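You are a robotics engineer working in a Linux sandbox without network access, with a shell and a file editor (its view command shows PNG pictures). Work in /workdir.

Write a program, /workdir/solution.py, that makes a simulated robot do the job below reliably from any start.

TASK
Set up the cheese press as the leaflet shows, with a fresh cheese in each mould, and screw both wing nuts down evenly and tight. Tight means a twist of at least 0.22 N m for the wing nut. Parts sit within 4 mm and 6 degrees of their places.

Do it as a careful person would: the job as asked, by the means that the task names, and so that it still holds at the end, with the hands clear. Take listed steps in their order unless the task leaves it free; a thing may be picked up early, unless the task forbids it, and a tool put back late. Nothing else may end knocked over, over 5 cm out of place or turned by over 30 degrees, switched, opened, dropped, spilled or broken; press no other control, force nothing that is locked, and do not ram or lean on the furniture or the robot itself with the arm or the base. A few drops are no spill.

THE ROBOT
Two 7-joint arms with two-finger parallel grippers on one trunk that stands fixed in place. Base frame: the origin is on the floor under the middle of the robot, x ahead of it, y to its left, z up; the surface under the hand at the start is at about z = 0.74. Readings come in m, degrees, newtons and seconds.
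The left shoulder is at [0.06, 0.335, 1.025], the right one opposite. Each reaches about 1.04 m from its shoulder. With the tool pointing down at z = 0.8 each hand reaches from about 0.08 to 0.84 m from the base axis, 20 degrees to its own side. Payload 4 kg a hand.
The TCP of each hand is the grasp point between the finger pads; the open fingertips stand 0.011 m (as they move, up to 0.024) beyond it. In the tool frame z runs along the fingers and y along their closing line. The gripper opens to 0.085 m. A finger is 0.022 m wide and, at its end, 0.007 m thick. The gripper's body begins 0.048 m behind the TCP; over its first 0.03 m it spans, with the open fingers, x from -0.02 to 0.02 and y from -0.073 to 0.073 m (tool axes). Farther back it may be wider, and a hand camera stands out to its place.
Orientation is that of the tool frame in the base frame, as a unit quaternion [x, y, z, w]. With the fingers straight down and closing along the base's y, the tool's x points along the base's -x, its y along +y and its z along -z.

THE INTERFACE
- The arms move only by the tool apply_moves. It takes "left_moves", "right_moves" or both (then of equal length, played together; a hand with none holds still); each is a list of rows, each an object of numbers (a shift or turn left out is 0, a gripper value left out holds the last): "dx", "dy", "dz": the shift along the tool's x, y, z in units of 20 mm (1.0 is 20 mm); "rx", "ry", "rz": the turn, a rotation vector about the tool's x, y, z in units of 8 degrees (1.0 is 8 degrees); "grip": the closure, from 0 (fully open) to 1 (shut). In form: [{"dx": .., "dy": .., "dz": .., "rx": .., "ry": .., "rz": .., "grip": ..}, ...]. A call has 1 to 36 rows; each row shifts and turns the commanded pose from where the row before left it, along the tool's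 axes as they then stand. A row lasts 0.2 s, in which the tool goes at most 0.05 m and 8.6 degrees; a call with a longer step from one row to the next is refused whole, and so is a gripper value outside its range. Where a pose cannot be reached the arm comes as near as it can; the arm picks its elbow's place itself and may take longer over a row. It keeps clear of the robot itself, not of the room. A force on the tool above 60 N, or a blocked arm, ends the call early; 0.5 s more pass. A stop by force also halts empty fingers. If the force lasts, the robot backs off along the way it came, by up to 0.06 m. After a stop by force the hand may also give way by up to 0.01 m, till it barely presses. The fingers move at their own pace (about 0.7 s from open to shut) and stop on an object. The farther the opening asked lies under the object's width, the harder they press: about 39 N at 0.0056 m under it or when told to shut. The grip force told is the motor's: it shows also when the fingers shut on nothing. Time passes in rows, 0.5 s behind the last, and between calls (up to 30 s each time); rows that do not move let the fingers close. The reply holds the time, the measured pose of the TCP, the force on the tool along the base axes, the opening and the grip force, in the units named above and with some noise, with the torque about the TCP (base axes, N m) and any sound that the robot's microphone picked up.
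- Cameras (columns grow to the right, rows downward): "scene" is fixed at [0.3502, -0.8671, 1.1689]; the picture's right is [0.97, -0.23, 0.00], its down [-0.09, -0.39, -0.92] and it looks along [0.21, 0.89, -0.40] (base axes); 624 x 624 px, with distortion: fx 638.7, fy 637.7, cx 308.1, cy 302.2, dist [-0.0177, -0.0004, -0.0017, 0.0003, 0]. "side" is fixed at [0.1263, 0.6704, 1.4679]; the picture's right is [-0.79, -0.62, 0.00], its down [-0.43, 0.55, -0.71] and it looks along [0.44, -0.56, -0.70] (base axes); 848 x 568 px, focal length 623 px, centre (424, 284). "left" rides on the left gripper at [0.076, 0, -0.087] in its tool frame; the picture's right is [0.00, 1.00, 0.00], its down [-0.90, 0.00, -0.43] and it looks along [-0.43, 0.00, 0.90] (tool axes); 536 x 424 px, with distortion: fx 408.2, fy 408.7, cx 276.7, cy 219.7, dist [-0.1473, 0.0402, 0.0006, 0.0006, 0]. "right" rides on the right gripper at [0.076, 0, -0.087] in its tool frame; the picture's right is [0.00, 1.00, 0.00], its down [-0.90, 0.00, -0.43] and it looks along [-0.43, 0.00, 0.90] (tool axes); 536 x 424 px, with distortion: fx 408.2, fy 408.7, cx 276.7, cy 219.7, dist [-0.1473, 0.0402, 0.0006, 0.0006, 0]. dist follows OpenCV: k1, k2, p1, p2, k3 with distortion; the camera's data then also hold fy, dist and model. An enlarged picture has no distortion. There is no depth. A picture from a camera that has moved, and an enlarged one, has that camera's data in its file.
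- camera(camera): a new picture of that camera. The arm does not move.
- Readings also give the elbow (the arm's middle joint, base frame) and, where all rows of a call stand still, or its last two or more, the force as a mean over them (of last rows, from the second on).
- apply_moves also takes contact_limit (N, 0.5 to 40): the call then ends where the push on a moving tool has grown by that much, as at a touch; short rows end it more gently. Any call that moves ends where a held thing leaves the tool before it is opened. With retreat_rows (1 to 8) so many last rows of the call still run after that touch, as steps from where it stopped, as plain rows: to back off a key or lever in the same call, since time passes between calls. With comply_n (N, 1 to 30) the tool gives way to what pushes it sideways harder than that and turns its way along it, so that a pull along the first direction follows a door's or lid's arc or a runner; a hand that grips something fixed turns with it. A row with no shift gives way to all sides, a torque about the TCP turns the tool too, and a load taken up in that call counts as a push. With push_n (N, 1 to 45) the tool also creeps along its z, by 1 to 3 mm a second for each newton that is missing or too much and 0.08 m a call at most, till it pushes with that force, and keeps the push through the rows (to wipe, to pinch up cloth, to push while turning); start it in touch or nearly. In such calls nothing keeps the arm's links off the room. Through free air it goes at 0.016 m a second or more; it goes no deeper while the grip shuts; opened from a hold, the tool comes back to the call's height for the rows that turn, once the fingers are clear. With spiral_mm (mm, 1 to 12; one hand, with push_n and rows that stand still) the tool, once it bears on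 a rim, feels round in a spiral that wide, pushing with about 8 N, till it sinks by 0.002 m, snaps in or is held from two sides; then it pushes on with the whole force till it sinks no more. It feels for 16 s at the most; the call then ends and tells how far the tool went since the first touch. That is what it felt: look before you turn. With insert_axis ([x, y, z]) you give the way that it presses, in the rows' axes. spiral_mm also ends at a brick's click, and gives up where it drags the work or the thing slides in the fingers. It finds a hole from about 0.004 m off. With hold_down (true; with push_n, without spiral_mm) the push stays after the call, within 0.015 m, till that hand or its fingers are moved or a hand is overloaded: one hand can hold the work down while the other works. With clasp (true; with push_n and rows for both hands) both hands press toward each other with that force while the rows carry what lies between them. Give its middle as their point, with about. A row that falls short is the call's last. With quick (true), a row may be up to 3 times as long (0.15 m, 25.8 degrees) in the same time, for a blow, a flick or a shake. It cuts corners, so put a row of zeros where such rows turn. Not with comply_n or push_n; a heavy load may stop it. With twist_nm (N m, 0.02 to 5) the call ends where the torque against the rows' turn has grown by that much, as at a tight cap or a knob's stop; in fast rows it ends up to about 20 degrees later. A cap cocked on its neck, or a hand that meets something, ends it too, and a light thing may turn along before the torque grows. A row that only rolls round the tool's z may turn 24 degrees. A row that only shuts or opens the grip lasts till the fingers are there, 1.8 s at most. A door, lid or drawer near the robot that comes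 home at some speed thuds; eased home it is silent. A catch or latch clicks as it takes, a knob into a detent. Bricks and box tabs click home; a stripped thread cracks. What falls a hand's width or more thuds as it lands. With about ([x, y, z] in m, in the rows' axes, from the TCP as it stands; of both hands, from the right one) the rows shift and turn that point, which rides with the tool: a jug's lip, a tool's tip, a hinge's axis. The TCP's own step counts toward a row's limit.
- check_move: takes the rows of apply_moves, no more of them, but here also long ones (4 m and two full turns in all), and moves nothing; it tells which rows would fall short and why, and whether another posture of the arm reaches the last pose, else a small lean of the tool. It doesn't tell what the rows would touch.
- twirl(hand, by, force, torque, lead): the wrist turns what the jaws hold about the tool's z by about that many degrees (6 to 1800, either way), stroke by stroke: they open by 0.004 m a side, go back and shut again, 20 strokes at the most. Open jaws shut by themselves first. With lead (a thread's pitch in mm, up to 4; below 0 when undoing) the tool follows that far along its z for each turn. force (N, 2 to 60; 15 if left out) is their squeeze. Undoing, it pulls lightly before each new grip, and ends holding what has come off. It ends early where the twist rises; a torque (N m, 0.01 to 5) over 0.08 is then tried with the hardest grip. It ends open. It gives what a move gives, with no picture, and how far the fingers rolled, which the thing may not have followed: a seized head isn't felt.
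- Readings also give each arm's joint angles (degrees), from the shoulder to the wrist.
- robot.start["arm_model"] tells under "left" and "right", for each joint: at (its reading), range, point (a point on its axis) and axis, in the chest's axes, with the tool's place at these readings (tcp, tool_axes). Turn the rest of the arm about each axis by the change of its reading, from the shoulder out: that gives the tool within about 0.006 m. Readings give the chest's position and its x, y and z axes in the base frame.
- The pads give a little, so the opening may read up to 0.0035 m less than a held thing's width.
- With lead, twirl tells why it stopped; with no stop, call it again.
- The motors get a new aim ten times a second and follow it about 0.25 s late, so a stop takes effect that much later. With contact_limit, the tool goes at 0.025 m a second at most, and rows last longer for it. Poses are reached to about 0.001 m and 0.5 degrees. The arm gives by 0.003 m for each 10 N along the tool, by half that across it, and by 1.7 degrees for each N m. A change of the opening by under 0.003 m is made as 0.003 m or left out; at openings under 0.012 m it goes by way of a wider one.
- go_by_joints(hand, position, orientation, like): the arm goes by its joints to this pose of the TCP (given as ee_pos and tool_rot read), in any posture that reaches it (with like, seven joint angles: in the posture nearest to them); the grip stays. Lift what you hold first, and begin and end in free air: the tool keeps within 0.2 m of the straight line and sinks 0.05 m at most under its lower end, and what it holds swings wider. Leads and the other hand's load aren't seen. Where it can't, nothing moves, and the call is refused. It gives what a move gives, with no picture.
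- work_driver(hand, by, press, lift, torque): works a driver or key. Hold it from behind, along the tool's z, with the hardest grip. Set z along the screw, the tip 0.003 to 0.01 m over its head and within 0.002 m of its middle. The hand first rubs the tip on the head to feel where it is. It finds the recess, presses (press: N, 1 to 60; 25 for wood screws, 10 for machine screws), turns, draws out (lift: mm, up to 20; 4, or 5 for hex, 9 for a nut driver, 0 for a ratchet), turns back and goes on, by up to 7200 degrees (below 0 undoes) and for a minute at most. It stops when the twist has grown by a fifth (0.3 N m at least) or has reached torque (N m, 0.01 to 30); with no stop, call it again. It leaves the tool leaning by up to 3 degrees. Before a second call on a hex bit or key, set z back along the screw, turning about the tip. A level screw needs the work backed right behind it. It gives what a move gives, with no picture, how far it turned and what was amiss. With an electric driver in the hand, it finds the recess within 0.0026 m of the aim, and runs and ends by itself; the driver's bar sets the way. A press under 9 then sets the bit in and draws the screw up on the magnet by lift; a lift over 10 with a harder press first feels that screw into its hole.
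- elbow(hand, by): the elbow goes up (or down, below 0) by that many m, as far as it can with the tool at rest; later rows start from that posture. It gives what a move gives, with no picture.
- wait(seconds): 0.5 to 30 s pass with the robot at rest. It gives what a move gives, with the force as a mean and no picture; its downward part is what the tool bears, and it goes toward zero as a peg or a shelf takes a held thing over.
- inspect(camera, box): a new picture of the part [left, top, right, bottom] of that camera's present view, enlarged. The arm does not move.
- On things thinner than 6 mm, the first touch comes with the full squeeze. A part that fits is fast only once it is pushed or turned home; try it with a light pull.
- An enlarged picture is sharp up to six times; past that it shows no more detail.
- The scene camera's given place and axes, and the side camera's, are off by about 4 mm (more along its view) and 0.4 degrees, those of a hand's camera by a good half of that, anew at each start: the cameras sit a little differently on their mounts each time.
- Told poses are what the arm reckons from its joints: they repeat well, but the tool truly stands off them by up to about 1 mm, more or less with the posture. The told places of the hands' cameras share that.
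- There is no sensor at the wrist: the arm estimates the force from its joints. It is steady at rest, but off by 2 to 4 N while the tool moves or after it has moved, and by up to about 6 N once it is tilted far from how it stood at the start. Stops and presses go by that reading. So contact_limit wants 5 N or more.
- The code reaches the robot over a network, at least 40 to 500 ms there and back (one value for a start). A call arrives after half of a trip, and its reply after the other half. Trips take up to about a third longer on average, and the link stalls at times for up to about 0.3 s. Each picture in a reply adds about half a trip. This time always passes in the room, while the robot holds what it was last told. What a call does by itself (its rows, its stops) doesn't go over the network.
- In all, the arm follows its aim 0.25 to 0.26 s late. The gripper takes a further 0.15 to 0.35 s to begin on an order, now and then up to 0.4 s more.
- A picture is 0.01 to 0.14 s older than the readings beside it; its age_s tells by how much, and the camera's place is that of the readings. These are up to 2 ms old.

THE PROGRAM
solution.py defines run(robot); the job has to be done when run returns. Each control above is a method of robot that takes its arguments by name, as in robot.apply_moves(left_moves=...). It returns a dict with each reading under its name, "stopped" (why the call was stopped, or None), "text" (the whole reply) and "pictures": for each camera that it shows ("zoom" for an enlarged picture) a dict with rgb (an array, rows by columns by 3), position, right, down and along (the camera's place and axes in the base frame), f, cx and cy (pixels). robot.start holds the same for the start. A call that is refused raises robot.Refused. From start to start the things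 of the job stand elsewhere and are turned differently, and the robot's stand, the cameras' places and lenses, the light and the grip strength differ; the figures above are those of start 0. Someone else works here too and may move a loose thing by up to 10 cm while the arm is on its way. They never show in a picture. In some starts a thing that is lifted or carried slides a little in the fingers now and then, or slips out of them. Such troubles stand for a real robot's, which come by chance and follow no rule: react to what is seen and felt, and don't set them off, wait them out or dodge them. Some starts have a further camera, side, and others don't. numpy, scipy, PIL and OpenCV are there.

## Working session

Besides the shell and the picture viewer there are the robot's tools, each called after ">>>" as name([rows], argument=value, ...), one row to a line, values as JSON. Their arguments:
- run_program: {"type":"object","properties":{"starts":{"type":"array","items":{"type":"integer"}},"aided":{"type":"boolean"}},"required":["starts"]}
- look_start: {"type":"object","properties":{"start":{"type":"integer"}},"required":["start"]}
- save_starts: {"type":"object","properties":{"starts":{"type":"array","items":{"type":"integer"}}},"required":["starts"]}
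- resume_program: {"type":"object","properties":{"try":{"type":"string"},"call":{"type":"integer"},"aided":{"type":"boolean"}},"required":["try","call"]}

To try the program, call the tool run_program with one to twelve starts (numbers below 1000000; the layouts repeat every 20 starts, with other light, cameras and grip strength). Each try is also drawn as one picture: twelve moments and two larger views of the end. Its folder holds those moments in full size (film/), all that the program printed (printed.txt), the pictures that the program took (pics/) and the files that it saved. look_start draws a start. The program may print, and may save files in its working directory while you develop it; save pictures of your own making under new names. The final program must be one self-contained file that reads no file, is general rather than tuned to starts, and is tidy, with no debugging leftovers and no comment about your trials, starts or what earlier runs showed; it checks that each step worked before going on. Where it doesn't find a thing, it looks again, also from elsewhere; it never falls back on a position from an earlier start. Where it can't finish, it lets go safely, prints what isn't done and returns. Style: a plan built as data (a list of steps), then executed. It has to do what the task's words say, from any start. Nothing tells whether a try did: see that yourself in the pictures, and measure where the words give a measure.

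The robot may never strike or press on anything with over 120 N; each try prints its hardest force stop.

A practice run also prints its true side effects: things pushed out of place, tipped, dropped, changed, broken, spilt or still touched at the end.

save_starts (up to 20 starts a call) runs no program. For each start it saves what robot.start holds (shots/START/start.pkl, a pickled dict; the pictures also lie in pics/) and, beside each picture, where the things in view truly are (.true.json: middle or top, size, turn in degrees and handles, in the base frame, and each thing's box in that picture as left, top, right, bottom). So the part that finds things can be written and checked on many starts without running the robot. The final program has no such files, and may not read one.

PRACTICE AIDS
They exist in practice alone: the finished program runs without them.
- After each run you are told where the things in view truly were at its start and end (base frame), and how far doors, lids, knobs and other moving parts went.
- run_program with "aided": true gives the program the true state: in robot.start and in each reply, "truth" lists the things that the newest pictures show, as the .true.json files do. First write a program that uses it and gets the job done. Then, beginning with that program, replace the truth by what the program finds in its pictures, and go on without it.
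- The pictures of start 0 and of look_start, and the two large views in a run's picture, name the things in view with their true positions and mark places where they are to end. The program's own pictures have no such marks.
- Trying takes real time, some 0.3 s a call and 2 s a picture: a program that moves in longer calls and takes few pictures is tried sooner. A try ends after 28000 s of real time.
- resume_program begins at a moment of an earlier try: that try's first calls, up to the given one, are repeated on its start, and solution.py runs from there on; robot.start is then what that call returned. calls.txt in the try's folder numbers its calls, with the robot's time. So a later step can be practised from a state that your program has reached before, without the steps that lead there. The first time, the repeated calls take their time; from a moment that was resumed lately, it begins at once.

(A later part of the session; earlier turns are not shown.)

```bash
cd /workdir; ls; ls runs* 2>/dev/null | tail -20; wc -l src/*
```

```text
dev
pics
runs
shots
solution.py
src
src_030
start0
030_start4
030_start5
030_start7
030_start8
031_start0
031_start1
032_start20
032_start21
032_start24
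032_start25
032_start28
032_start31
032_start34
032_start36
033_start11
033_start14
033_start16
033_start4
033_start5
033_start8
   250 src/a_geometry.py
   190 src/b_parts.py
   303 src/c_vision.py
   259 src/d_arm.py
   244 src/e_room.py
   200 src/f_planner.py
   226 src/g_pilot.py
   329 src/h_job.py
  2001 total
# Notes (cheese press)
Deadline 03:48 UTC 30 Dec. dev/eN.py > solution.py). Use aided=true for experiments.
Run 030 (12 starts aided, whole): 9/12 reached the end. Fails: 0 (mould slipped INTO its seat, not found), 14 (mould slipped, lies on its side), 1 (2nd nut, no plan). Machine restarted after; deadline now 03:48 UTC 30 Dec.
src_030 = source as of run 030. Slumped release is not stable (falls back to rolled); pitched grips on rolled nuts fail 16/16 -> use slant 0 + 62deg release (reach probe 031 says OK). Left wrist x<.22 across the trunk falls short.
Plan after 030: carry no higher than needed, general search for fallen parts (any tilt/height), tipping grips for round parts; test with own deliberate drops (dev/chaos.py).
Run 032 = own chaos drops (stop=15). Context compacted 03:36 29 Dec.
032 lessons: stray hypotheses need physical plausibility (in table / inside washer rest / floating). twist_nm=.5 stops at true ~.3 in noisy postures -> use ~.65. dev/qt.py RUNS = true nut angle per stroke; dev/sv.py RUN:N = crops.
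```

```bash
cd /workdir; cat src/a_geometry.py src/b_parts.py
```

```text
"""Sets up the cheese press: finds every part with the hand cameras, stacks the parts in the
leaflet's order and screws both wing nuts down in turns until they are tight.

Lengths are in metres and angles in degrees, except in the part models, which are in millimetres.
"""
import contextlib
import itertools
from collections import namedtuple

import cv2
import numpy as np
from scipy.spatial.transform import Rotation

MM = 0.001
TABLE = 0.74
X, Y, Z = np.eye(3)


class Trouble(Exception):
    """A step did not work out; it may be tried again."""


class GiveUp(Exception):
    """The job cannot go on."""


# ------------------------------------------------------------------------------------ geometry

def spin(axis, degrees):
    return cv2.Rodrigues(np.radians(degrees) * np.asarray(axis, float))[0]


def turn_of(matrix):
    """The rotation vector of a matrix, in degrees."""
    return np.degrees(Rotation.from_matrix(matrix).as_rotvec())


def wrap(angle, period=360.0):
    return (angle + period / 2) % period - period / 2


def bearing(vector):
    return np.degrees(np.arctan2(vector[1], vector[0]))


def norm(vector):
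    return np.linalg.norm(vector, axis=-1)


def unit(vector):
    return vector / np.maximum(norm(vector), 1e-12)[..., None]


def level(vector):
    return np.array([vector[0], vector[1], 0.0])


class Pose:
    """A frame: its origin p and its axes, the columns of R."""

    def __init__(self, p=(0, 0, 0), R=np.eye(3)):
        self.p, self.R = np.array(p, float), R

    @staticmethod
    def flat(x, y, z, yaw=0.0):
        return Pose((x, y, z), spin(Z, yaw))

    def __matmul__(self, other):
        return Pose(self(other.p), self.R @ other.R)

    def __call__(self, points):
        return points @ self.R.T + self.p

    def local(self, points):
        return (points - self.p) @ self.R

    def inverse(self):
        return Pose(-self.p @ self.R, self.R.T)

    def shifted(self, shift):
        return Pose(self.p + shift, self.R)

    def turned(self, vector, about=None):
        """Turned by a rotation vector in degrees, about its origin or another point."""
        R = spin(vector, 1.0)
        about = self.p if about is None else about
        return Pose(about + R @ (self.p - about), R @ self.R)

    @property
    def yaw(self):
        return bearing(self.R[:, 0])

    @property
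    def tilt(self):
        return np.degrees(np.arccos(np.clip(self.R[2, 2], -1, 1)))


class Prism:
    """A convex outline drawn out along z."""

    def __init__(self, outline, low, high, pose):
        sides = np.roll(outline, -1, 0) - outline
        normals = unit(np.c_[sides[:, 1], -sides[:, 0]])
        normals *= np.sign(((outline - outline.mean(0)) * normals).sum(1))[:, None]
        self.normals = np.vstack([np.c_[normals, np.zeros(len(normals))], Z, -Z])
        self.offsets = np.r_[(normals * outline).sum(1), high, -low]
        self.pose = pose

    def distance(self, points):
        return (self.pose.local(points) @ self.normals.T - self.offsets).max(1)

    def chord(self, points, eye):
        """The share of each line from a point to the eye that runs inside."""
        points, eye = self.pose.local(points), self.pose.local(eye)
        rate = (eye - points) @ self.normals.T
        rate[np.abs(rate) < 1e-12] = 1e-12
        cut = (self.offsets - points @ self.normals.T) / rate
        enter = np.where(rate < 0, cut, 0).max(1).clip(0)
        return (np.where(rate > 0, cut, 1).min(1) - enter).clip(0)


class Drum:
    """An upright cylinder, hollow if it has a bore."""

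    def __init__(self, centre, radius, low, high, bore):
        self.centre, self.radius, self.low, self.high, self.bore = centre, radius, low, high, bore

    def distance(self, points):
        radii, heights = norm(points[:, :2] - self.centre), points[:, 2]
        return np.max([radii - self.radius, (self.bore or -1) - radii, self.low - heights, heights - self.high], 0)

    def chord(self, points, eye):
        ray = eye - points
        rise = np.where(np.abs(ray[:, 2]) < 1e-12, 1e-12, ray[:, 2])
        ends = np.sort((np.array([self.low, self.high]) - points[:, 2:]) / rise[:, None], 1).clip(0, 1)
        start, run = points[:, :2] - self.centre, ray[:, :2]
        square = (run ** 2).sum(1) + 1e-16
        middle = -(start * run).sum(1) / square

        def inside(radius):
            half = np.sqrt((middle ** 2 - ((start ** 2).sum(1) - radius ** 2) / square).clip(0))
            return (np.minimum(middle + half, ends[:, 1]) - np.maximum(middle - half, ends[:, 0])).clip(0)

        return inside(self.radius) - inside(self.bore)


def rectangle(length, width, at=(0, 0)):
    return np.array([(-1, -1), (1, -1), (1, 1), (-1, 1)]) * (length / 2, width / 2) + at


class Shape:
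    """A model in millimetres: edges to look for, solids that hide edges, and points to keep clear of."""

    def __init__(self, spacing):
        self.spacing = spacing
        self.edges = np.zeros((0, 7))
        self.skin, self.bounds = np.zeros((0, 3)), None
        self.middle = self.size = None
        self.walls, self.solids = [], []

    def add_edges(self, points, tangents, weight):
        if weight:
            rows = np.c_[points * MM, np.broadcast_to(tangents, points.shape), np.full(len(points), weight)]
            self.edges = np.vstack([self.edges, rows])

    def line(self, start, end, weight=1.0, pose=Pose()):
        start, end = pose(np.array(start, float)), pose(np.array(end, float))
        count = max(1, round(norm(end - start) / self.spacing))
        self.add_edges(start + (end - start) * ((np.arange(count) + 0.5) / count)[:, None], unit(end - start), weight)
        return self

    def loop(self, outline, z, weight=1.0, pose=Pose()):
        for a, b in zip(outline, np.roll(outline, -1, 0)):
            self.line((*a, z), (*b, z), weight, pose)
        return self

    def ring(self, radius, z, weight=1.0, at=(0, 0)):
        angle = np.linspace(0, 2 * np.pi, max(16, round(2 * np.pi * radius / self.spacing)), endpoint=False)
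        c, s = np.cos(angle), np.sin(angle)
        self.add_edges(np.c_[at[0] + radius * c, at[1] + radius * s, z + 0 * c], np.c_[-s, c, 0 * c], weight)
        return self

    def prism(self, outline, low, high, top=1.0, foot=0.4, pose=Pose()):
        outline = np.array(outline, float)
        self.solids.append(Prism(outline * MM, low * MM, high * MM, Pose(pose.p * MM, pose.R)))
        self.loop(outline, high, top, pose).loop(outline, low, foot, pose)
        for corner in outline:
            self.line((*corner, low), (*corner, high), min(top, foot), pose)
        rim = np.vstack([np.linspace(a, b, int(norm(b - a) / 5) + 1, endpoint=False)
                         for a, b in zip(outline, np.roll(outline, -1, 0))])
        grid = np.mgrid[rim[:, 0].min():rim[:, 0].max():7, rim[:, 1].min():rim[:, 1].max():7].reshape(2, -1).T
        face = [q for q in grid if cv2.pointPolygonTest(outline.astype(np.float32), tuple(q), False) > 0]
        self.add_skin(rim, low, high, face, pose)
        return self

    def block(self, length, width, low, high, weight=1.0, at=(0, 0)):
        """A wooden block with its edges chamfered by 2 mm."""
        self.prism(rectangle(length, width, at), low + 2, high - 2, top=weight, foot=weight / 2)
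        return self.prism(rectangle(length - 4, width - 4, at), high - 2, high, top=weight / 2, foot=0)

    def drum(self, radius, low, high, top=1.0, foot=0.4, side=0.7, bore=0.0, at=(0, 0)):
        self.solids.append(Drum(np.array(at) * MM, radius * MM, low * MM, high * MM, bore * MM))
        self.ring(radius, high, top, at).ring(radius, low, foot, at)
        if side:
            count = max(1, round((high - low) / self.spacing))
            heights = low + (high - low) * (np.arange(count) + 0.5) / count
            self.walls.append((np.array(at) * MM, radius * MM, heights * MM, side))
        circles = []
        for r in np.arange(radius, bore, -6):
            angle = np.linspace(0, 2 * np.pi, int(r * 1.4) + 4, endpoint=False)
            circles.append(np.c_[np.cos(angle), np.sin(angle)] * r + at)
        self.add_skin(circles[0], low, high, np.vstack(circles), Pose())
        return self

    def add_skin(self, rim, low, high, face, pose):
        layers = [np.c_[rim, np.full(len(rim), z)] for z in np.linspace(low, high, int((high - low) / 12) + 2)]
        layers.append(np.c_[np.reshape(face, (-1, 2)), np.full(len(face), high)])
        self.skin = np.vstack([self.skin, pose(np.vstack(layers)) * MM])
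        self.bounds = np.array([self.skin.min(0), self.skin.max(0)])
        self.middle, self.size = self.bounds.mean(0), np.ptp(self.bounds, axis=0)

    def outline(self, eye):
        """Points, tangents and weights of the edges, with the round walls' outlines as seen from eye."""
        rows = [self.edges]
        for centre, radius, heights, weight in self.walls:
            distance = norm(eye[:2] - centre)
            if distance > 1.5 * radius:
                for sign in (-1, 1):
                    angle = np.radians(bearing(eye[:2] - centre)) + sign * np.arccos(radius / distance)
                    x, y = centre + radius * np.array([np.cos(angle), np.sin(angle)])
                    rows.append(np.array([(x, y, z, 0, 0, 1, weight) for z in heights]))
        rows = np.vstack(rows)
        return rows[:, :3], rows[:, 3:6], rows[:, 6]

    def may_hide(self, points, eye):
        """Whether the box round the shape meets the box round the lines of sight, up to the shape's top."""
        if not len(self.skin):
            return bool(self.solids)
        low, high = self.bounds
        tops = points + (eye - points) * ((high[2] - points[:, 2:]) / (eye[2] - points[:, 2:])).clip(0, 1)
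        ends = np.vstack([points, tops if eye[2] > high[2] else eye])
        return (ends.min(0) < high).all() and (ends.max(0) > low).all()

    def distance(self, points):
        """How far the nearest of the points is from the shape, below 0 if it is inside."""
        return min(solid.distance(points).min() for solid in self.solids)

    def depth_inside(self, points, eye):
        """How far the line of sight from each point runs through this shape."""
        return sum(solid.chord(points, eye) for solid in self.solids) * norm(eye - points)


# --------------------------------------------------------------------------------------- parts

ROD = 0.115
RODS = np.outer((-1, 1), ROD * X)
ROD_TOP = 0.158
WING = [(7.5, 2), (18, 5), (24, 14), (23, 22), (16, 23), (7.5, 11.6)]
THREAD_PITCH = 0.00125


def base_shape():
    shape = Shape(5).block(290, 136, 0, 26)
    shape.spacing = 2.5
    for at in itertools.product((-55, 55), (-54, 54)):
        shape.block(28, 10, 24, 34, 0.7, at)
    for side in (-1, 1):
        shape.block(10, 36, 24, 34, 0.7, (side * 97.5, 0))
        shape.drum(7, 26, 33, top=0, foot=0, side=0, at=(side * 115, 0))
        shape.drum(4, 33, 157, top=0, foot=0, side=0.6, at=(side * 115, 0)).ring(3, 158, 1.0, (side * 115, 0))
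    return shape


def pan_shape():
    shape = Shape(4).prism(rectangle(182, 94), 1, 3, top=0, foot=0.3)
    for side in (-1, 1):
        shape.prism(rectangle(182, 2, (0, side * 46)), 3, 19, top=0, foot=0)
        shape.prism(rectangle(2, 90, (side * 90, 0)), 3, 19, top=0, foot=0)
    return shape.loop(rectangle(182, 94), 19).loop(rectangle(178, 90), 19, 0.6).loop(rectangle(178, 90), 3, 0.6)


def board_shape():
    shape = Shape(3.5).prism(rectangle(173, 85), 0, 8)
    for x in (-46, 46):
        shape.drum(35, 8, 13, top=0.8, foot=0.4, side=0, bore=32, at=(x, 0))
        shape.ring(32, 13, 0.8, (x, 0)).ring(32, 8, 0.4, (x, 0))
    return shape.drum(7, 8, 35, top=0.5, foot=0.3, side=0.5).ring(6, 36, 0.5)


def bar_shape():
    shape = Shape(4).prism(rectangle(276, 34), 0, 20)
    shape.spacing = 1.3
    return shape.ring(5.2, 20, 1.0, (-115, 0)).ring(5.2, 20, 1.0, (115, 0))


def nut_shape():
    shape = Shape(1.3).drum(9, 0, 10.6, bore=4.2, foot=0.7).ring(4.2, 10.6)
    for side in (-1, 1):
        shape.prism(np.array(WING) * (side, 1), -2, 2, top=1, foot=1, pose=Pose(R=spin(X, 90)))
    return shape


def rest_shape():
    shape = Shape(2.5).block(92, 44, 0, 8)
    for x in (-25, 25):
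        shape.drum(8.5, 8, 17, top=0, foot=0, side=0, at=(x, 0)).drum(3, 17, 22, top=0.6, foot=0, side=0, at=(x, 0))
    return shape


def leaflet_shape():
    shape = Shape(7).line((-210, 0, 1), (210, 0, 1))
    card = Pose(R=spin(X, 63))
    shape.prism(rectangle(420, 297, (0, 148.5)), -2, 0, top=0, foot=0, pose=card)
    for x in (-210, 210):
        shape.line((x, 0, 0), (x, 297, 0), 1.0, card)
    return shape


# How a part's frame sits over the table in the ways that it may rest. A nut may lie on its hub with
# its wings level, or have rolled onto one wing tip, or have slumped onto both.
UPRIGHT = Pose()
ON_POST = Pose((0, 0, 0.017))
NUT_LYING = Pose((0, -0.011, 0.009), spin(X, -90))
NUT_ROLLED = Pose(NUT_LYING.p, NUT_LYING.R)
NUT_SLUMPED = Pose((0, -0.0096, 0.013), spin(X, -119.5))

# A colour is brightness, red over green and green over blue, in logs and relative to the table.
Colour = namedtuple("Colour", "mean spread spots")


class Kind:
    """A sort of thing. Its period is the turn after which it looks the same, or 0 if it is round; its rests
    are how it is laid out, and its tumbles how else it may lie after a fall."""

    def __init__(self, name, shape, period, colours=(), rests=(UPRIGHT,), tilts=()):
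        self.name, self.shape, self.period, self.colours, self.rests = name, shape, period, colours, rests
        self.tumbles = [self.tipped(tilt) for tilt in tilts]

    def tipped(self, tilt):
        R = spin(X, -tilt)
        return Pose((0, -(R @ self.shape.middle)[1], -(self.shape.skin @ R[2]).min()), R)


def spots_round(radius, z, at=(0, 0)):
    return [(at[0] + radius * np.cos(a), at[1] + radius * np.sin(a), z) for a in np.arange(8) * np.pi / 4]


def spots_over(xs, ys, z):
    return list(itertools.product(xs, ys, [z]))


ORANGE = (0.14, 0.135, 0.16), (0.25, 0.06, 0.11)
DARK_WOOD = (-0.45, 0.19, 0.0), (0.3, 0.1, 0.17)
BLACK = (-1.9, 0.35, 0.1), (0.6, 0.4, 0.5)
WHITE = (0.6, -0.2, -0.28), (0.45, 0.1, 0.12)
BRASS = (0.1, 0.06, 0.95), (0.6, 0.2, 0.55)
BARE_TABLE = (-0.1, 0.02, 0.02), (0.4, 0.09, 0.1)

BASE = Kind("base", base_shape(), 180, [
    Colour(*ORANGE, spots_over((-130, -80, -30, 30, 80, 130), (-55, -30, 30, 55), 26)),
    Colour(*DARK_WOOD, spots_over((-55, 55), (-54, 54), 34) + spots_over((-97.5, 97.5), (0,), 34))])
PAN = Kind("whey pan", pan_shape(), 180, [
    Colour((0.4, -0.15, -0.27), (0.6, 0.17, 0.15), spots_over((-75, -40, 0, 40, 75), (-30, 0, 30), 4))])
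BOARD = Kind("draining board", board_shape(), 180, [
    Colour((0.48, -0.02, 0.01), (0.25, 0.07, 0.09), spots_over((-78, -46, -18, 18, 46, 78), (-35, -5, 5, 35), 8))])
MOULD = Kind("mould", Shape(2.5).drum(30, 0, 50, bore=27.6).ring(27.6, 50).ring(27.6, 0, 0.4), 0, [
    Colour((0.5, -0.2, -0.28), (0.55, 0.12, 0.15), spots_round(27.5, 50))], tilts=(30, 60, 90))
CHEESE = Kind("cheese", Shape(2.5).drum(25.5, 2, 42, top=0.6).drum(23, 42, 44, foot=0, side=0), 0, [
    Colour((0.7, -0.13, 0.04), (0.25, 0.08, 0.11), spots_round(17, 44) + spots_round(7, 44))], tilts=(30, 60, 90))
FOLLOWER = Kind("follower", Shape(2).drum(26, 0, 12).drum(8, 12, 29, top=0.5).ring(6, 31), 0, [
    Colour((0.42, 0.0, 0.05), (0.2, 0.05, 0.08), spots_round(19, 12)), Colour(*BARE_TABLE, spots_round(36, 0))],
    tilts=(30, 60, 90, 112, 135, 160))
PUSHER = Kind("pusher block", Shape(2).drum(19, 0, 30, bore=9.5).ring(9.5, 30), 0, [
    Colour(*DARK_WOOD, spots_round(14, 30)), Colour(*BLACK, spots_round(3, 30)), Colour(*BARE_TABLE, spots_round(34, 0))],
    tilts=(30, 60, 90))
BAR = Kind("crossbar", bar_shape(), 180, [
    Colour(*ORANGE, spots_over((-130, -90, -45, 0, 45, 90, 130), (-9, 9), 20)),
    Colour((-1.2, 0.3, 0.3), (0.8, 0.4, 0.5), spots_over((-115, 115), (0,), 20))], tilts=(90,))
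WASHER = Kind("washer", Shape(1.3).drum(14, 0, 4, bore=4.5).ring(4.5, 4), 0, [
    Colour((0.4, -0.16, -0.26), (0.65, 0.17, 0.14), spots_round(9, 4))], (ON_POST, UPRIGHT), (30, 60))
NUT = Kind("wing nut", nut_shape(), 180, [
    Colour(*BRASS, [(-18, 0, 15), (-14, 0, 9), (0, 0, 6), (14, 0, 9), (18, 0, 15)])], (NUT_LYING, NUT_SLUMPED, UPRIGHT))
REST = Kind("washer rest", rest_shape(), 180)
LEAFLET = Kind("leaflet", leaflet_shape(), 360, [
    Colour(*WHITE, spots_over(range(-200, 201, 25), (6,), 4)),
    Colour(*BARE_TABLE, spots_over((-225, 225), (5, 10), 4) + spots_over((-150, -50, 50, 150), (-10,), 4))])
ROD_END = Kind("rod", Shape(0.8).drum(4, -28, -1, top=0.3, foot=0, side=0.5).ring(3, 0), 0)


# ------------------------------------------------------------------------------- the hand's body

FULL_OPENING = 0.0853
PAD_HALF = 0.011
WRIST = 0.3094


def fingertip(opening):
    """How far the fingertips stand beyond the TCP."""
    return np.sqrt(0.057 ** 2 - max(opening / 2 - 0.0063, 0) ** 2) - 0.033


def hand_boxes(opening):
    """Boxes (lowest and highest corner, tool frame) that cover the hand; the first two are the pads."""
    half, tip = opening / 2, fingertip(opening)
    fingers = [((-PAD_HALF, half, tip - 0.0375), (PAD_HALF, half + 0.007, tip)),
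               ((-0.008, half + 0.007, tip - 0.041), (0.008, half + 0.0135, tip - 0.007)),
               ((-0.019, half, -0.048), (0.019, half + 0.029, tip - 0.039)),
               ((-0.019, 0.0, -0.1), (0.019, 0.063 + 0.26 * half, -0.045))]
    boxes = []
    for low, high in fingers:
        boxes += [(low, high), ((low[0], -high[1], low[2]), (high[0], -low[1], high[2]))]
    return np.array(boxes + [((-0.038, -0.038, -0.135), (0.038, 0.038, -0.078)),
                             ((-0.054, -0.018, -0.125), (-0.03, 0.018, -0.081)),
                             ((0.03, -0.016, -0.12), (0.099, 0.016, -0.082)),
                             ((-0.046, -0.046, -0.172), (0.078, 0.046, -0.133)),
                             ((-0.048, -0.048, -0.35), (0.048, 0.048, -0.17))])


BOX_MARGINS = np.array([1, 1, 1.5, 1.5, 3, 3, 5, 5, 6, 6, 7, 10, 18]) * MM


def finger_shape(opening):
    """The fingers as they block the hand camera's view."""
    shape = Shape(1)
    for low, high in hand_boxes(opening)[:8]:
        outline = rectangle(*(high - low + 0.0016)[:2], (high + low)[:2] / 2)
        shape.solids.append(Prism(outline, low[2], high[2] + 0.0008, Pose()))
    return shape


def pad_strips(opening):
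    """The light strips on the pads' sides that face the camera."""
    shape, half, tip = Shape(1.2), opening / MM / 2, fingertip(opening) / MM
    for side in (-1, 1):
        inner, outer = side * (half + 1.4), side * (half + 6.5)
        outline = (inner, 3.2), (outer, 3.2), (outer, 37.2), (inner, 37.2)
        corners = [(11.2, y, tip - back) for y, back in outline]
        for a, b, weight in zip(corners, np.roll(corners, -1, 0), (4, 1, 4, 1)):
            shape.line(a, b, weight)
    return shape
```

```bash
cd /workdir; cat src/c_vision.py
```

```text
# -------------------------------------------------------------------------------------- vision

Fit = namedtuple("Fit", "pose quality seen doubt")


def freedom(shifts=(), turns=(), lever=(0, 0, 0)):
    """The ways a pose may be off, each at its full range: shifts, and turns about a point lever behind it."""
    rows = [(*shift, 0, 0, 0) for shift in shifts] + [(*np.cross(np.radians(turn), lever), *turn) for turn in turns]
    return np.array(rows, float)


def displaced(pose, twist):
    return pose.turned(twist[3:]).shifted(twist[:3])


def motions(free, levers):
    return free[:, None, :3] + np.cross(np.radians(free[:, None, 3:]), levers)


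def doubt_of(shape, pose, free, firmness):
    """How far the shape's edges may be off, in the mean."""
    moves = motions(free, shape.edges[:, :3] @ pose.R.T)
    metric = np.einsum("inc,jnc->ij", moves, moves) / moves.shape[1]
    return np.sqrt(np.trace(np.linalg.solve(firmness + 3 * np.eye(len(free)), metric)))


def sample(image, pixels):
    shape = pixels.shape[:-1]
    pixels = pixels.astype(np.float32).reshape(shape[0], -1, 2)
    values = cv2.remap(image, pixels, None, cv2.INTER_LINEAR, borderMode=cv2.BORDER_REPLICATE)
    return values.reshape(shape + image.shape[2:])


def edge_field(image, floor):
    """Each pixel's edge as a vector at twice the angle of its normal, near unit length where it is clear."""
    dx, dy = (cv2.Sobel(image, -1, *order) / 8 for order in ((1, 0), (0, 1)))
    xx, yy, xy = (dx * dx).sum(2), (dy * dy).sum(2), (dx * dy).sum(2)
    return np.dstack([xx - yy, 2 * xy]) / (xx + yy + floor ** 2)[..., None]


def doubled(normals):
    return np.c_[normals[:, 0] ** 2 - normals[:, 1] ** 2, 2 * normals[:, 0] * normals[:, 1]]


def camera_pose(picture):
    u, _, v = np.linalg.svd(np.c_[picture["right"], picture["down"], picture["along"]])
    return Pose(picture["position"], u @ v)


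class Sight:
    """What the camera of a picture can see from a pose; screens are the (shape, pose) pairs in its way."""

    def __init__(self, picture, camera, screens=()):
        self.camera, self.screens = camera, list(screens)
        self.focal = np.array([picture["f"], picture.get("fy", picture["f"])])
        self.centre = np.array([picture["cx"], picture["cy"]]) - 0.5
        self.lens = picture.get("dist", np.zeros(5))
        self.size = np.array(picture["rgb"].shape[1::-1])

    def project(self, points):
        local = self.camera.local(points)
        flat = (local[..., :2] / np.maximum(local[..., 2:], 0.01)).clip(-1.3, 1.3)
        x, y = flat[..., 0], flat[..., 1]
        square = x * x + y * y
        k1, k2, p1, p2, k3 = self.lens
        bent = flat * (1 + square * (k1 + square * (k2 + square * k3)))[..., None]
        bent += np.stack([2 * p1 * x * y + p2 * (square + 2 * x * x), p1 * (square + 2 * y * y) + 2 * p2 * x * y], -1)
        return bent * self.focal + self.centre

    def framed(self, pixels, margin=4):
        return ((pixels > margin) & (pixels < self.size - 1 - margin)).all(-1)

    def shows(self, points, screens=()):
        shown = self.framed(self.project(points))
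        for shape, pose in [*self.screens, *screens]:
            if not shown.any():
                break
            ends, eye = pose.local(points[shown]), pose.local(self.camera.p)
            if shape.may_hide(ends, eye):
                shown[shown] = shape.depth_inside(ends, eye) < 0.0008
        return shown


class View(Sight):
    """A sight with its picture."""

    def __init__(self, picture, camera, screens=()):
        super().__init__(picture, camera, screens)
        self.rgb = cv2.GaussianBlur(picture["rgb"].astype(np.float32), (0, 0), 0.8)
        self.image = np.log(self.rgb + 40)
        self.floor = max(0.02, 3 * np.median(norm(cv2.Sobel(self.image, -1, 1, 0) / 8)))
        self.field = edge_field(self.image, 1.5 * self.floor)

    def colours(self):
        """The picture in the terms of a Colour: the many brown pixels give the table's own."""
        logs = np.log(self.rgb + 8)
        colours = np.dstack([logs.mean(2), -np.diff(logs, axis=2)])
        brown = ((colours > (3.9, 0.08, 0.12)) & (colours < (5.4, 0.38, 0.55))).all(2)
        return colours - (np.median(colours[brown], 0) if brown.any() else 0)


def likeness(colours, colour):
    """From 0 to 1, how well colours match, allowing for the darker, warmer light in the shade."""
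    off, shade = (colours - colour.mean) / colour.spread, np.array([-0.25, 0.1, 0.12]) / colour.spread
    distance = (off ** 2).sum(-1) - (off @ shade) ** 2 / (1 + shade @ shade)
    return (1 + distance / 6) ** -3.0


class Trace:
    """The visible edges of a posed shape in one view, and how they move in it with the pose."""

    def __init__(self, view, shape, pose, free, screens):
        points, tangents, weights = shape.outline(pose.local(view.camera.p))
        points, tangents = pose(points), tangents @ pose.R.T
        shown = view.shows(points, [(shape, pose), *screens])
        self.view, self.points, self.tangents, self.weights = view, points[shown], tangents[shown], weights[shown]
        self.origin, self.free = pose, free
        self.slack = np.hypot(0.7, 0.00025 * view.focal[0] / max(norm(view.camera.p - pose.p), 0.08))
        self.place(pose)

    def place(self, pose):
        move = pose @ self.origin.inverse()
        points, project = move(self.points), self.view.project
        self.pixels = project(points)
        self.along = unit(project(points + self.tangents @ move.R.T * 1e-4) - self.pixels)
        self.normals = self.along[:, ::-1] * (1, -1)
        self.flow = (project(points + 0.01 * motions(self.free, points - pose.p)) - self.pixels) / 0.01
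        self.slopes = (self.flow * self.normals).sum(2).T

    def firmness(self, shares=1.0):
        return (self.slopes.T * self.weights * shares) @ self.slopes / (3 * self.slack ** 2)

    def vote(self, steps, blur):
        """For each trial step in the free ways, the weight of the edges that land on an edge of the picture."""
        field = cv2.GaussianBlur(self.view.field, (0, 0), blur)
        keep = slice(None, None, len(self.weights) // 250 + 1)
        pixels = self.pixels[keep] + np.tensordot(steps, self.flow[:, keep], 1)
        return (sample(field, pixels) * doubled(self.normals[keep])).sum(2) @ self.weights[keep] * keep.step

    def match(self, window):
        """The distance in pixels from each edge to the nearest clear one in the picture, and how clear that is."""
        offsets = np.arange(-2 * window - 1, 2 * window + 1.1, 0.5)
        across = self.pixels[:, None] + offsets[:, None] * self.normals[:, None]
        profile = sum(sample(self.view.image, across + t * self.along[:, None]) for t in (-2, -1, 0, 1, 2)) / 5
        step = norm(profile[:, 2:] - profile[:, :-2])
        left, middle, right = step[:, :-2], step[:, 1:-1], step[:, 2:]
        clear = middle ** 2 / (middle ** 2 + self.view.floor ** 2) * ((middle >= left) & (middle > right))
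        clear *= np.sqrt(middle / (middle.max(1, keepdims=True) + 1e-9))
        best = (clear * np.exp(-0.5 * (offsets[2:-2] / window) ** 2)).argmax(1)
        at = np.arange(len(best)), best
        fraction = (left[at] - right[at]) / np.minimum(left[at] - 2 * middle[at] + right[at], -1e-9) / 2
        return offsets[2:-2][best] + 0.5 * fraction.clip(-1, 1), clear[at]


def trial_steps(slopes, weights):
    """A grid over the free ways, dense where they move the edges much, and its spacing in pixels."""
    strengths, ways = np.linalg.eigh((slopes.T * weights) @ slopes / weights.sum())
    spans, spacing = np.sqrt(strengths.clip(0)), 1.0
    while np.prod(2 * np.round(spans / spacing) + 1) > 4000:
        spacing *= 1.2
    counts = np.round(spans / spacing).astype(int)
    axes = [np.arange(-n, n + 1) / max(n, 1) for n in counts]
    return np.stack(np.meshgrid(*axes), -1).reshape(-1, len(axes)) @ ways.T, spacing


def settle(views, shape, guess, free, screens, step, window):
    """Draws the shape's edges onto the pictures' edges, from the guess moved by step."""
    traces = [Trace(view, shape, displaced(guess, step @ free), free, screens) for view in views]
    traces = [trace for trace in traces if len(trace.weights)]
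    if not traces:
        return Fit(guess, 0.0, 0.0, np.inf)
    for narrowing in (1.0, 0.7, 0.5, 0.3, 0.0, 0.0, 0.0):
        firmness, pull, hits = 0.0, -3.0 * step, 0.0
        for trace in traces:
            trace.place(displaced(guess, step @ free))
            width = max(trace.slack, narrowing * window)
            gaps, clear = trace.match(width + 0.5)
            shares = clear / (1 + (gaps / width / 1.5) ** 2) ** 2
            firmness += trace.firmness(shares)
            pull += (trace.slopes.T * trace.weights * shares) @ gaps / (3 * trace.slack ** 2)
            hits += (trace.weights * clear) @ np.exp(-0.5 * (gaps / trace.slack) ** 2)
        step = step + np.linalg.solve(firmness + 3 * np.eye(len(free)), pull)
    seen = sum(trace.weights.sum() for trace in traces)
    return Fit(displaced(guess, step @ free), hits / (seen + 3), seen / shape.edges[:, 6].sum(),
               doubt_of(shape, guess, free, firmness))


def fit(views, shape, guess, free, screens=()):
    """The pose near the guess at which the shape's edges best match the views."""
    traces = [Trace(view, shape, guess, free, screens) for view in views]
    traces = [trace for trace in traces if len(trace.weights) > 5]
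    if not traces:
        return Fit(guess, 0.0, 0.0, np.inf)
    steps, spacing = trial_steps(np.vstack([t.slopes for t in traces]), np.hstack([t.weights for t in traces]))
    votes = sum(trace.vote(steps, 0.6 * spacing) for trace in traces)
    views = [trace.view for trace in traces]
    fits = [settle(views, shape, guess, free, screens, 0 * steps[0], 3.0)]
    for _ in range(3):
        step = steps[votes.argmax()]
        fits.append(settle(views, shape, guess, free, screens, step, 1.5 * spacing + 1))
        votes[np.abs((steps - step) @ traces[0].slopes.T).mean(1) < spacing + 1] = -np.inf
    return max(fits, key=lambda found: found.quality)


def on_table(kind, rest, shift, turn):
    """The freedom of a part that rests on something level."""
    return freedom([shift * X, shift * Y], [turn * Z] if kind.period or rest.tilt else [])


def anyhow(kind, pose, shift, turn):
    """The freedom of a part that lies on anything and at any tilt."""
    axes = pose.R.T[:3 if kind.period else 2]
    return freedom(shift * np.eye(3), turn * axes, -pose.R @ kind.shape.middle)


class Chart:
    """Pictures from above, redrawn on level planes, in which parts are searched all over."""

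    CELL = 0.0025

    def __init__(self, views, low, high):
        self.views, self.low = views, np.array(low)
        axes = [np.arange(a, b, self.CELL) for a, b in zip(low, high)]
        self.grid = np.stack(np.meshgrid(*axes), -1)
        self.layers, self.planes = [], {}
        for view in views:
            u, v = np.meshgrid(*(np.arange(0, n, 4) for n in view.size))
            rays = np.dstack([(np.dstack([u, v]) - view.centre) / view.focal, np.ones(u.shape)]).reshape(-1, 3)
            ends = view.camera(rays * 0.25)
            free = view.shows(ends).reshape(u.shape) | ~view.framed(view.project(ends)).reshape(u.shape)
            free = cv2.resize(cv2.erode(free.astype(np.float32), np.ones((5, 5))), tuple(map(int, view.size)))
            self.layers.append(np.dstack([cv2.GaussianBlur(view.image, (0, 0), 0.6), view.colours(), free]))

    def plane(self, z):
        """The edge field, the colours and what is seen at all, for things at height z."""
        if z not in self.planes:
            points = np.dstack([self.grid, np.full(self.grid.shape[:2], TABLE + z)])
            total = np.zeros(self.grid.shape[:2] + (6,), np.float32)
            for view, layer in zip(self.views, self.layers):
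                pixels = view.project(points)
                inside = view.framed(pixels)
                if inside.any():
                    box = np.ix_(*(np.flatnonzero(inside.any(axis)) for axis in (1, 0)))
                    drawn = np.dstack([sample(part.copy(), pixels[box]) for part in (layer[..., :3], layer[..., 3:])])
                    weight = inside[box] * drawn[..., 6] / (0.1 + norm((pixels[box] - view.centre) / view.focal) ** 2)
                    field = edge_field(drawn[..., :3].copy(), 2.2 * view.floor)
                    total[box] += np.dstack([field, drawn[..., 3:6], np.ones(weight.shape)]) * weight[..., None]
            mean = total[..., :5] / np.maximum(total[..., 5:], 1e-6)
            self.planes[z] = cv2.GaussianBlur(mean[..., :2], (0, 0), 0.7), mean[..., 2:], total[..., 5] > 0.1
        return self.planes[z]

    def gather(self, image, points, values):
        """At each cell, the sum over the points of their values times the image at their offset."""
        cells = np.round(points[:, :2] / self.CELL).astype(int)
        reach = np.abs(cells).max(0)
        stamp = np.zeros((2 * reach[1] + 1, 2 * reach[0] + 1, values.shape[1]), np.float32)
        np.add.at(stamp, tuple((cells + reach).T[::-1]), values)
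        padded = cv2.copyMakeBorder(image, *map(int, reach[[1, 1, 0, 0]]), cv2.BORDER_CONSTANT)
        return cv2.matchTemplate(padded, stamp, cv2.TM_CCORR)

    def tints(self, kind, rest, raised):
        """The spots of a part's colours, each with the likeness to that colour at their height."""
        patches = [(colour, raised(np.array(colour.spots) * MM)) for colour in kind.colours]
        if rest in kind.tumbles:
            skin = raised(kind.shape.skin)
            patches = [(kind.colours[0], skin[skin[:, 2] >= np.quantile(skin[:, 2], 0.8)])]
        for colour, spots in patches[:1] if raised.p[2] > rest.p[2] else patches:
            _, colours, known = self.plane(np.round(spots[:, 2].mean() / 0.004) * 0.004)
            yield (likeness(colours, colour) * known).astype(np.float32), spots

    def search(self, kind, rest, count, lift=0.0):
        """Places where the kind may rest in this way, so high over the table, with their scores."""
        tints = list(self.tints(kind, rest, rest.shifted(lift * Z)))
        rest = rest.shifted(lift * Z)
        points, tangents, weights = kind.shape.outline(rest.local(Z))
        shown = kind.shape.depth_inside(points, rest.local(Z)) < 0.0008
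        points, tangents = rest(points), tangents @ rest.R.T
        shown &= (np.abs(tangents[:, 2]) < 0.6) & (weights >= 0.5) & (points[:, 2] < lift + 0.07)
        points, tangents, weights = points[shown], tangents[shown], weights[shown] / weights[shown].sum()
        heights = np.round(points[:, 2] / 0.004) * 0.004
        radius = norm(points[:, :2]).max()
        period = 360 if rest.tilt else kind.period
        yaws = np.arange(0, period, np.degrees(2.4 * self.CELL / radius)) if period else [0.0]
        if kind is LEAFLET:
            yaws = np.arange(-120, -59, 2.0)
        best, best_yaw = np.zeros(self.grid.shape[:2]), np.zeros(self.grid.shape[:2])
        for yaw in yaws:
            turn = Pose(R=spin(Z, yaw))
            stamps = -doubled(unit(turn(tangents)[:, :2])) * weights[:, None]
            edges = sum(self.gather(self.plane(z)[0], turn(points[heights == z]), stamps[heights == z])
                        for z in np.unique(heights))
            tones = [self.gather(image, turn(spots), np.full((len(spots), 1), 1 / len(spots))) for image, spots in tints]
            score = edges * np.prod(np.add(tones, 0.02), 0) ** (1 / len(tones))
            best_yaw[score > best] = yaw
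            best = np.maximum(best, score)
        found = []
        for _ in range(count):
            cell = np.unravel_index(best.argmax(), best.shape)
            found.append((best[cell], Pose.flat(*self.grid[cell], TABLE, best_yaw[cell]) @ rest))
            best[norm(self.grid - self.grid[cell]) < min(radius, 0.03)] = 0
        return found
```

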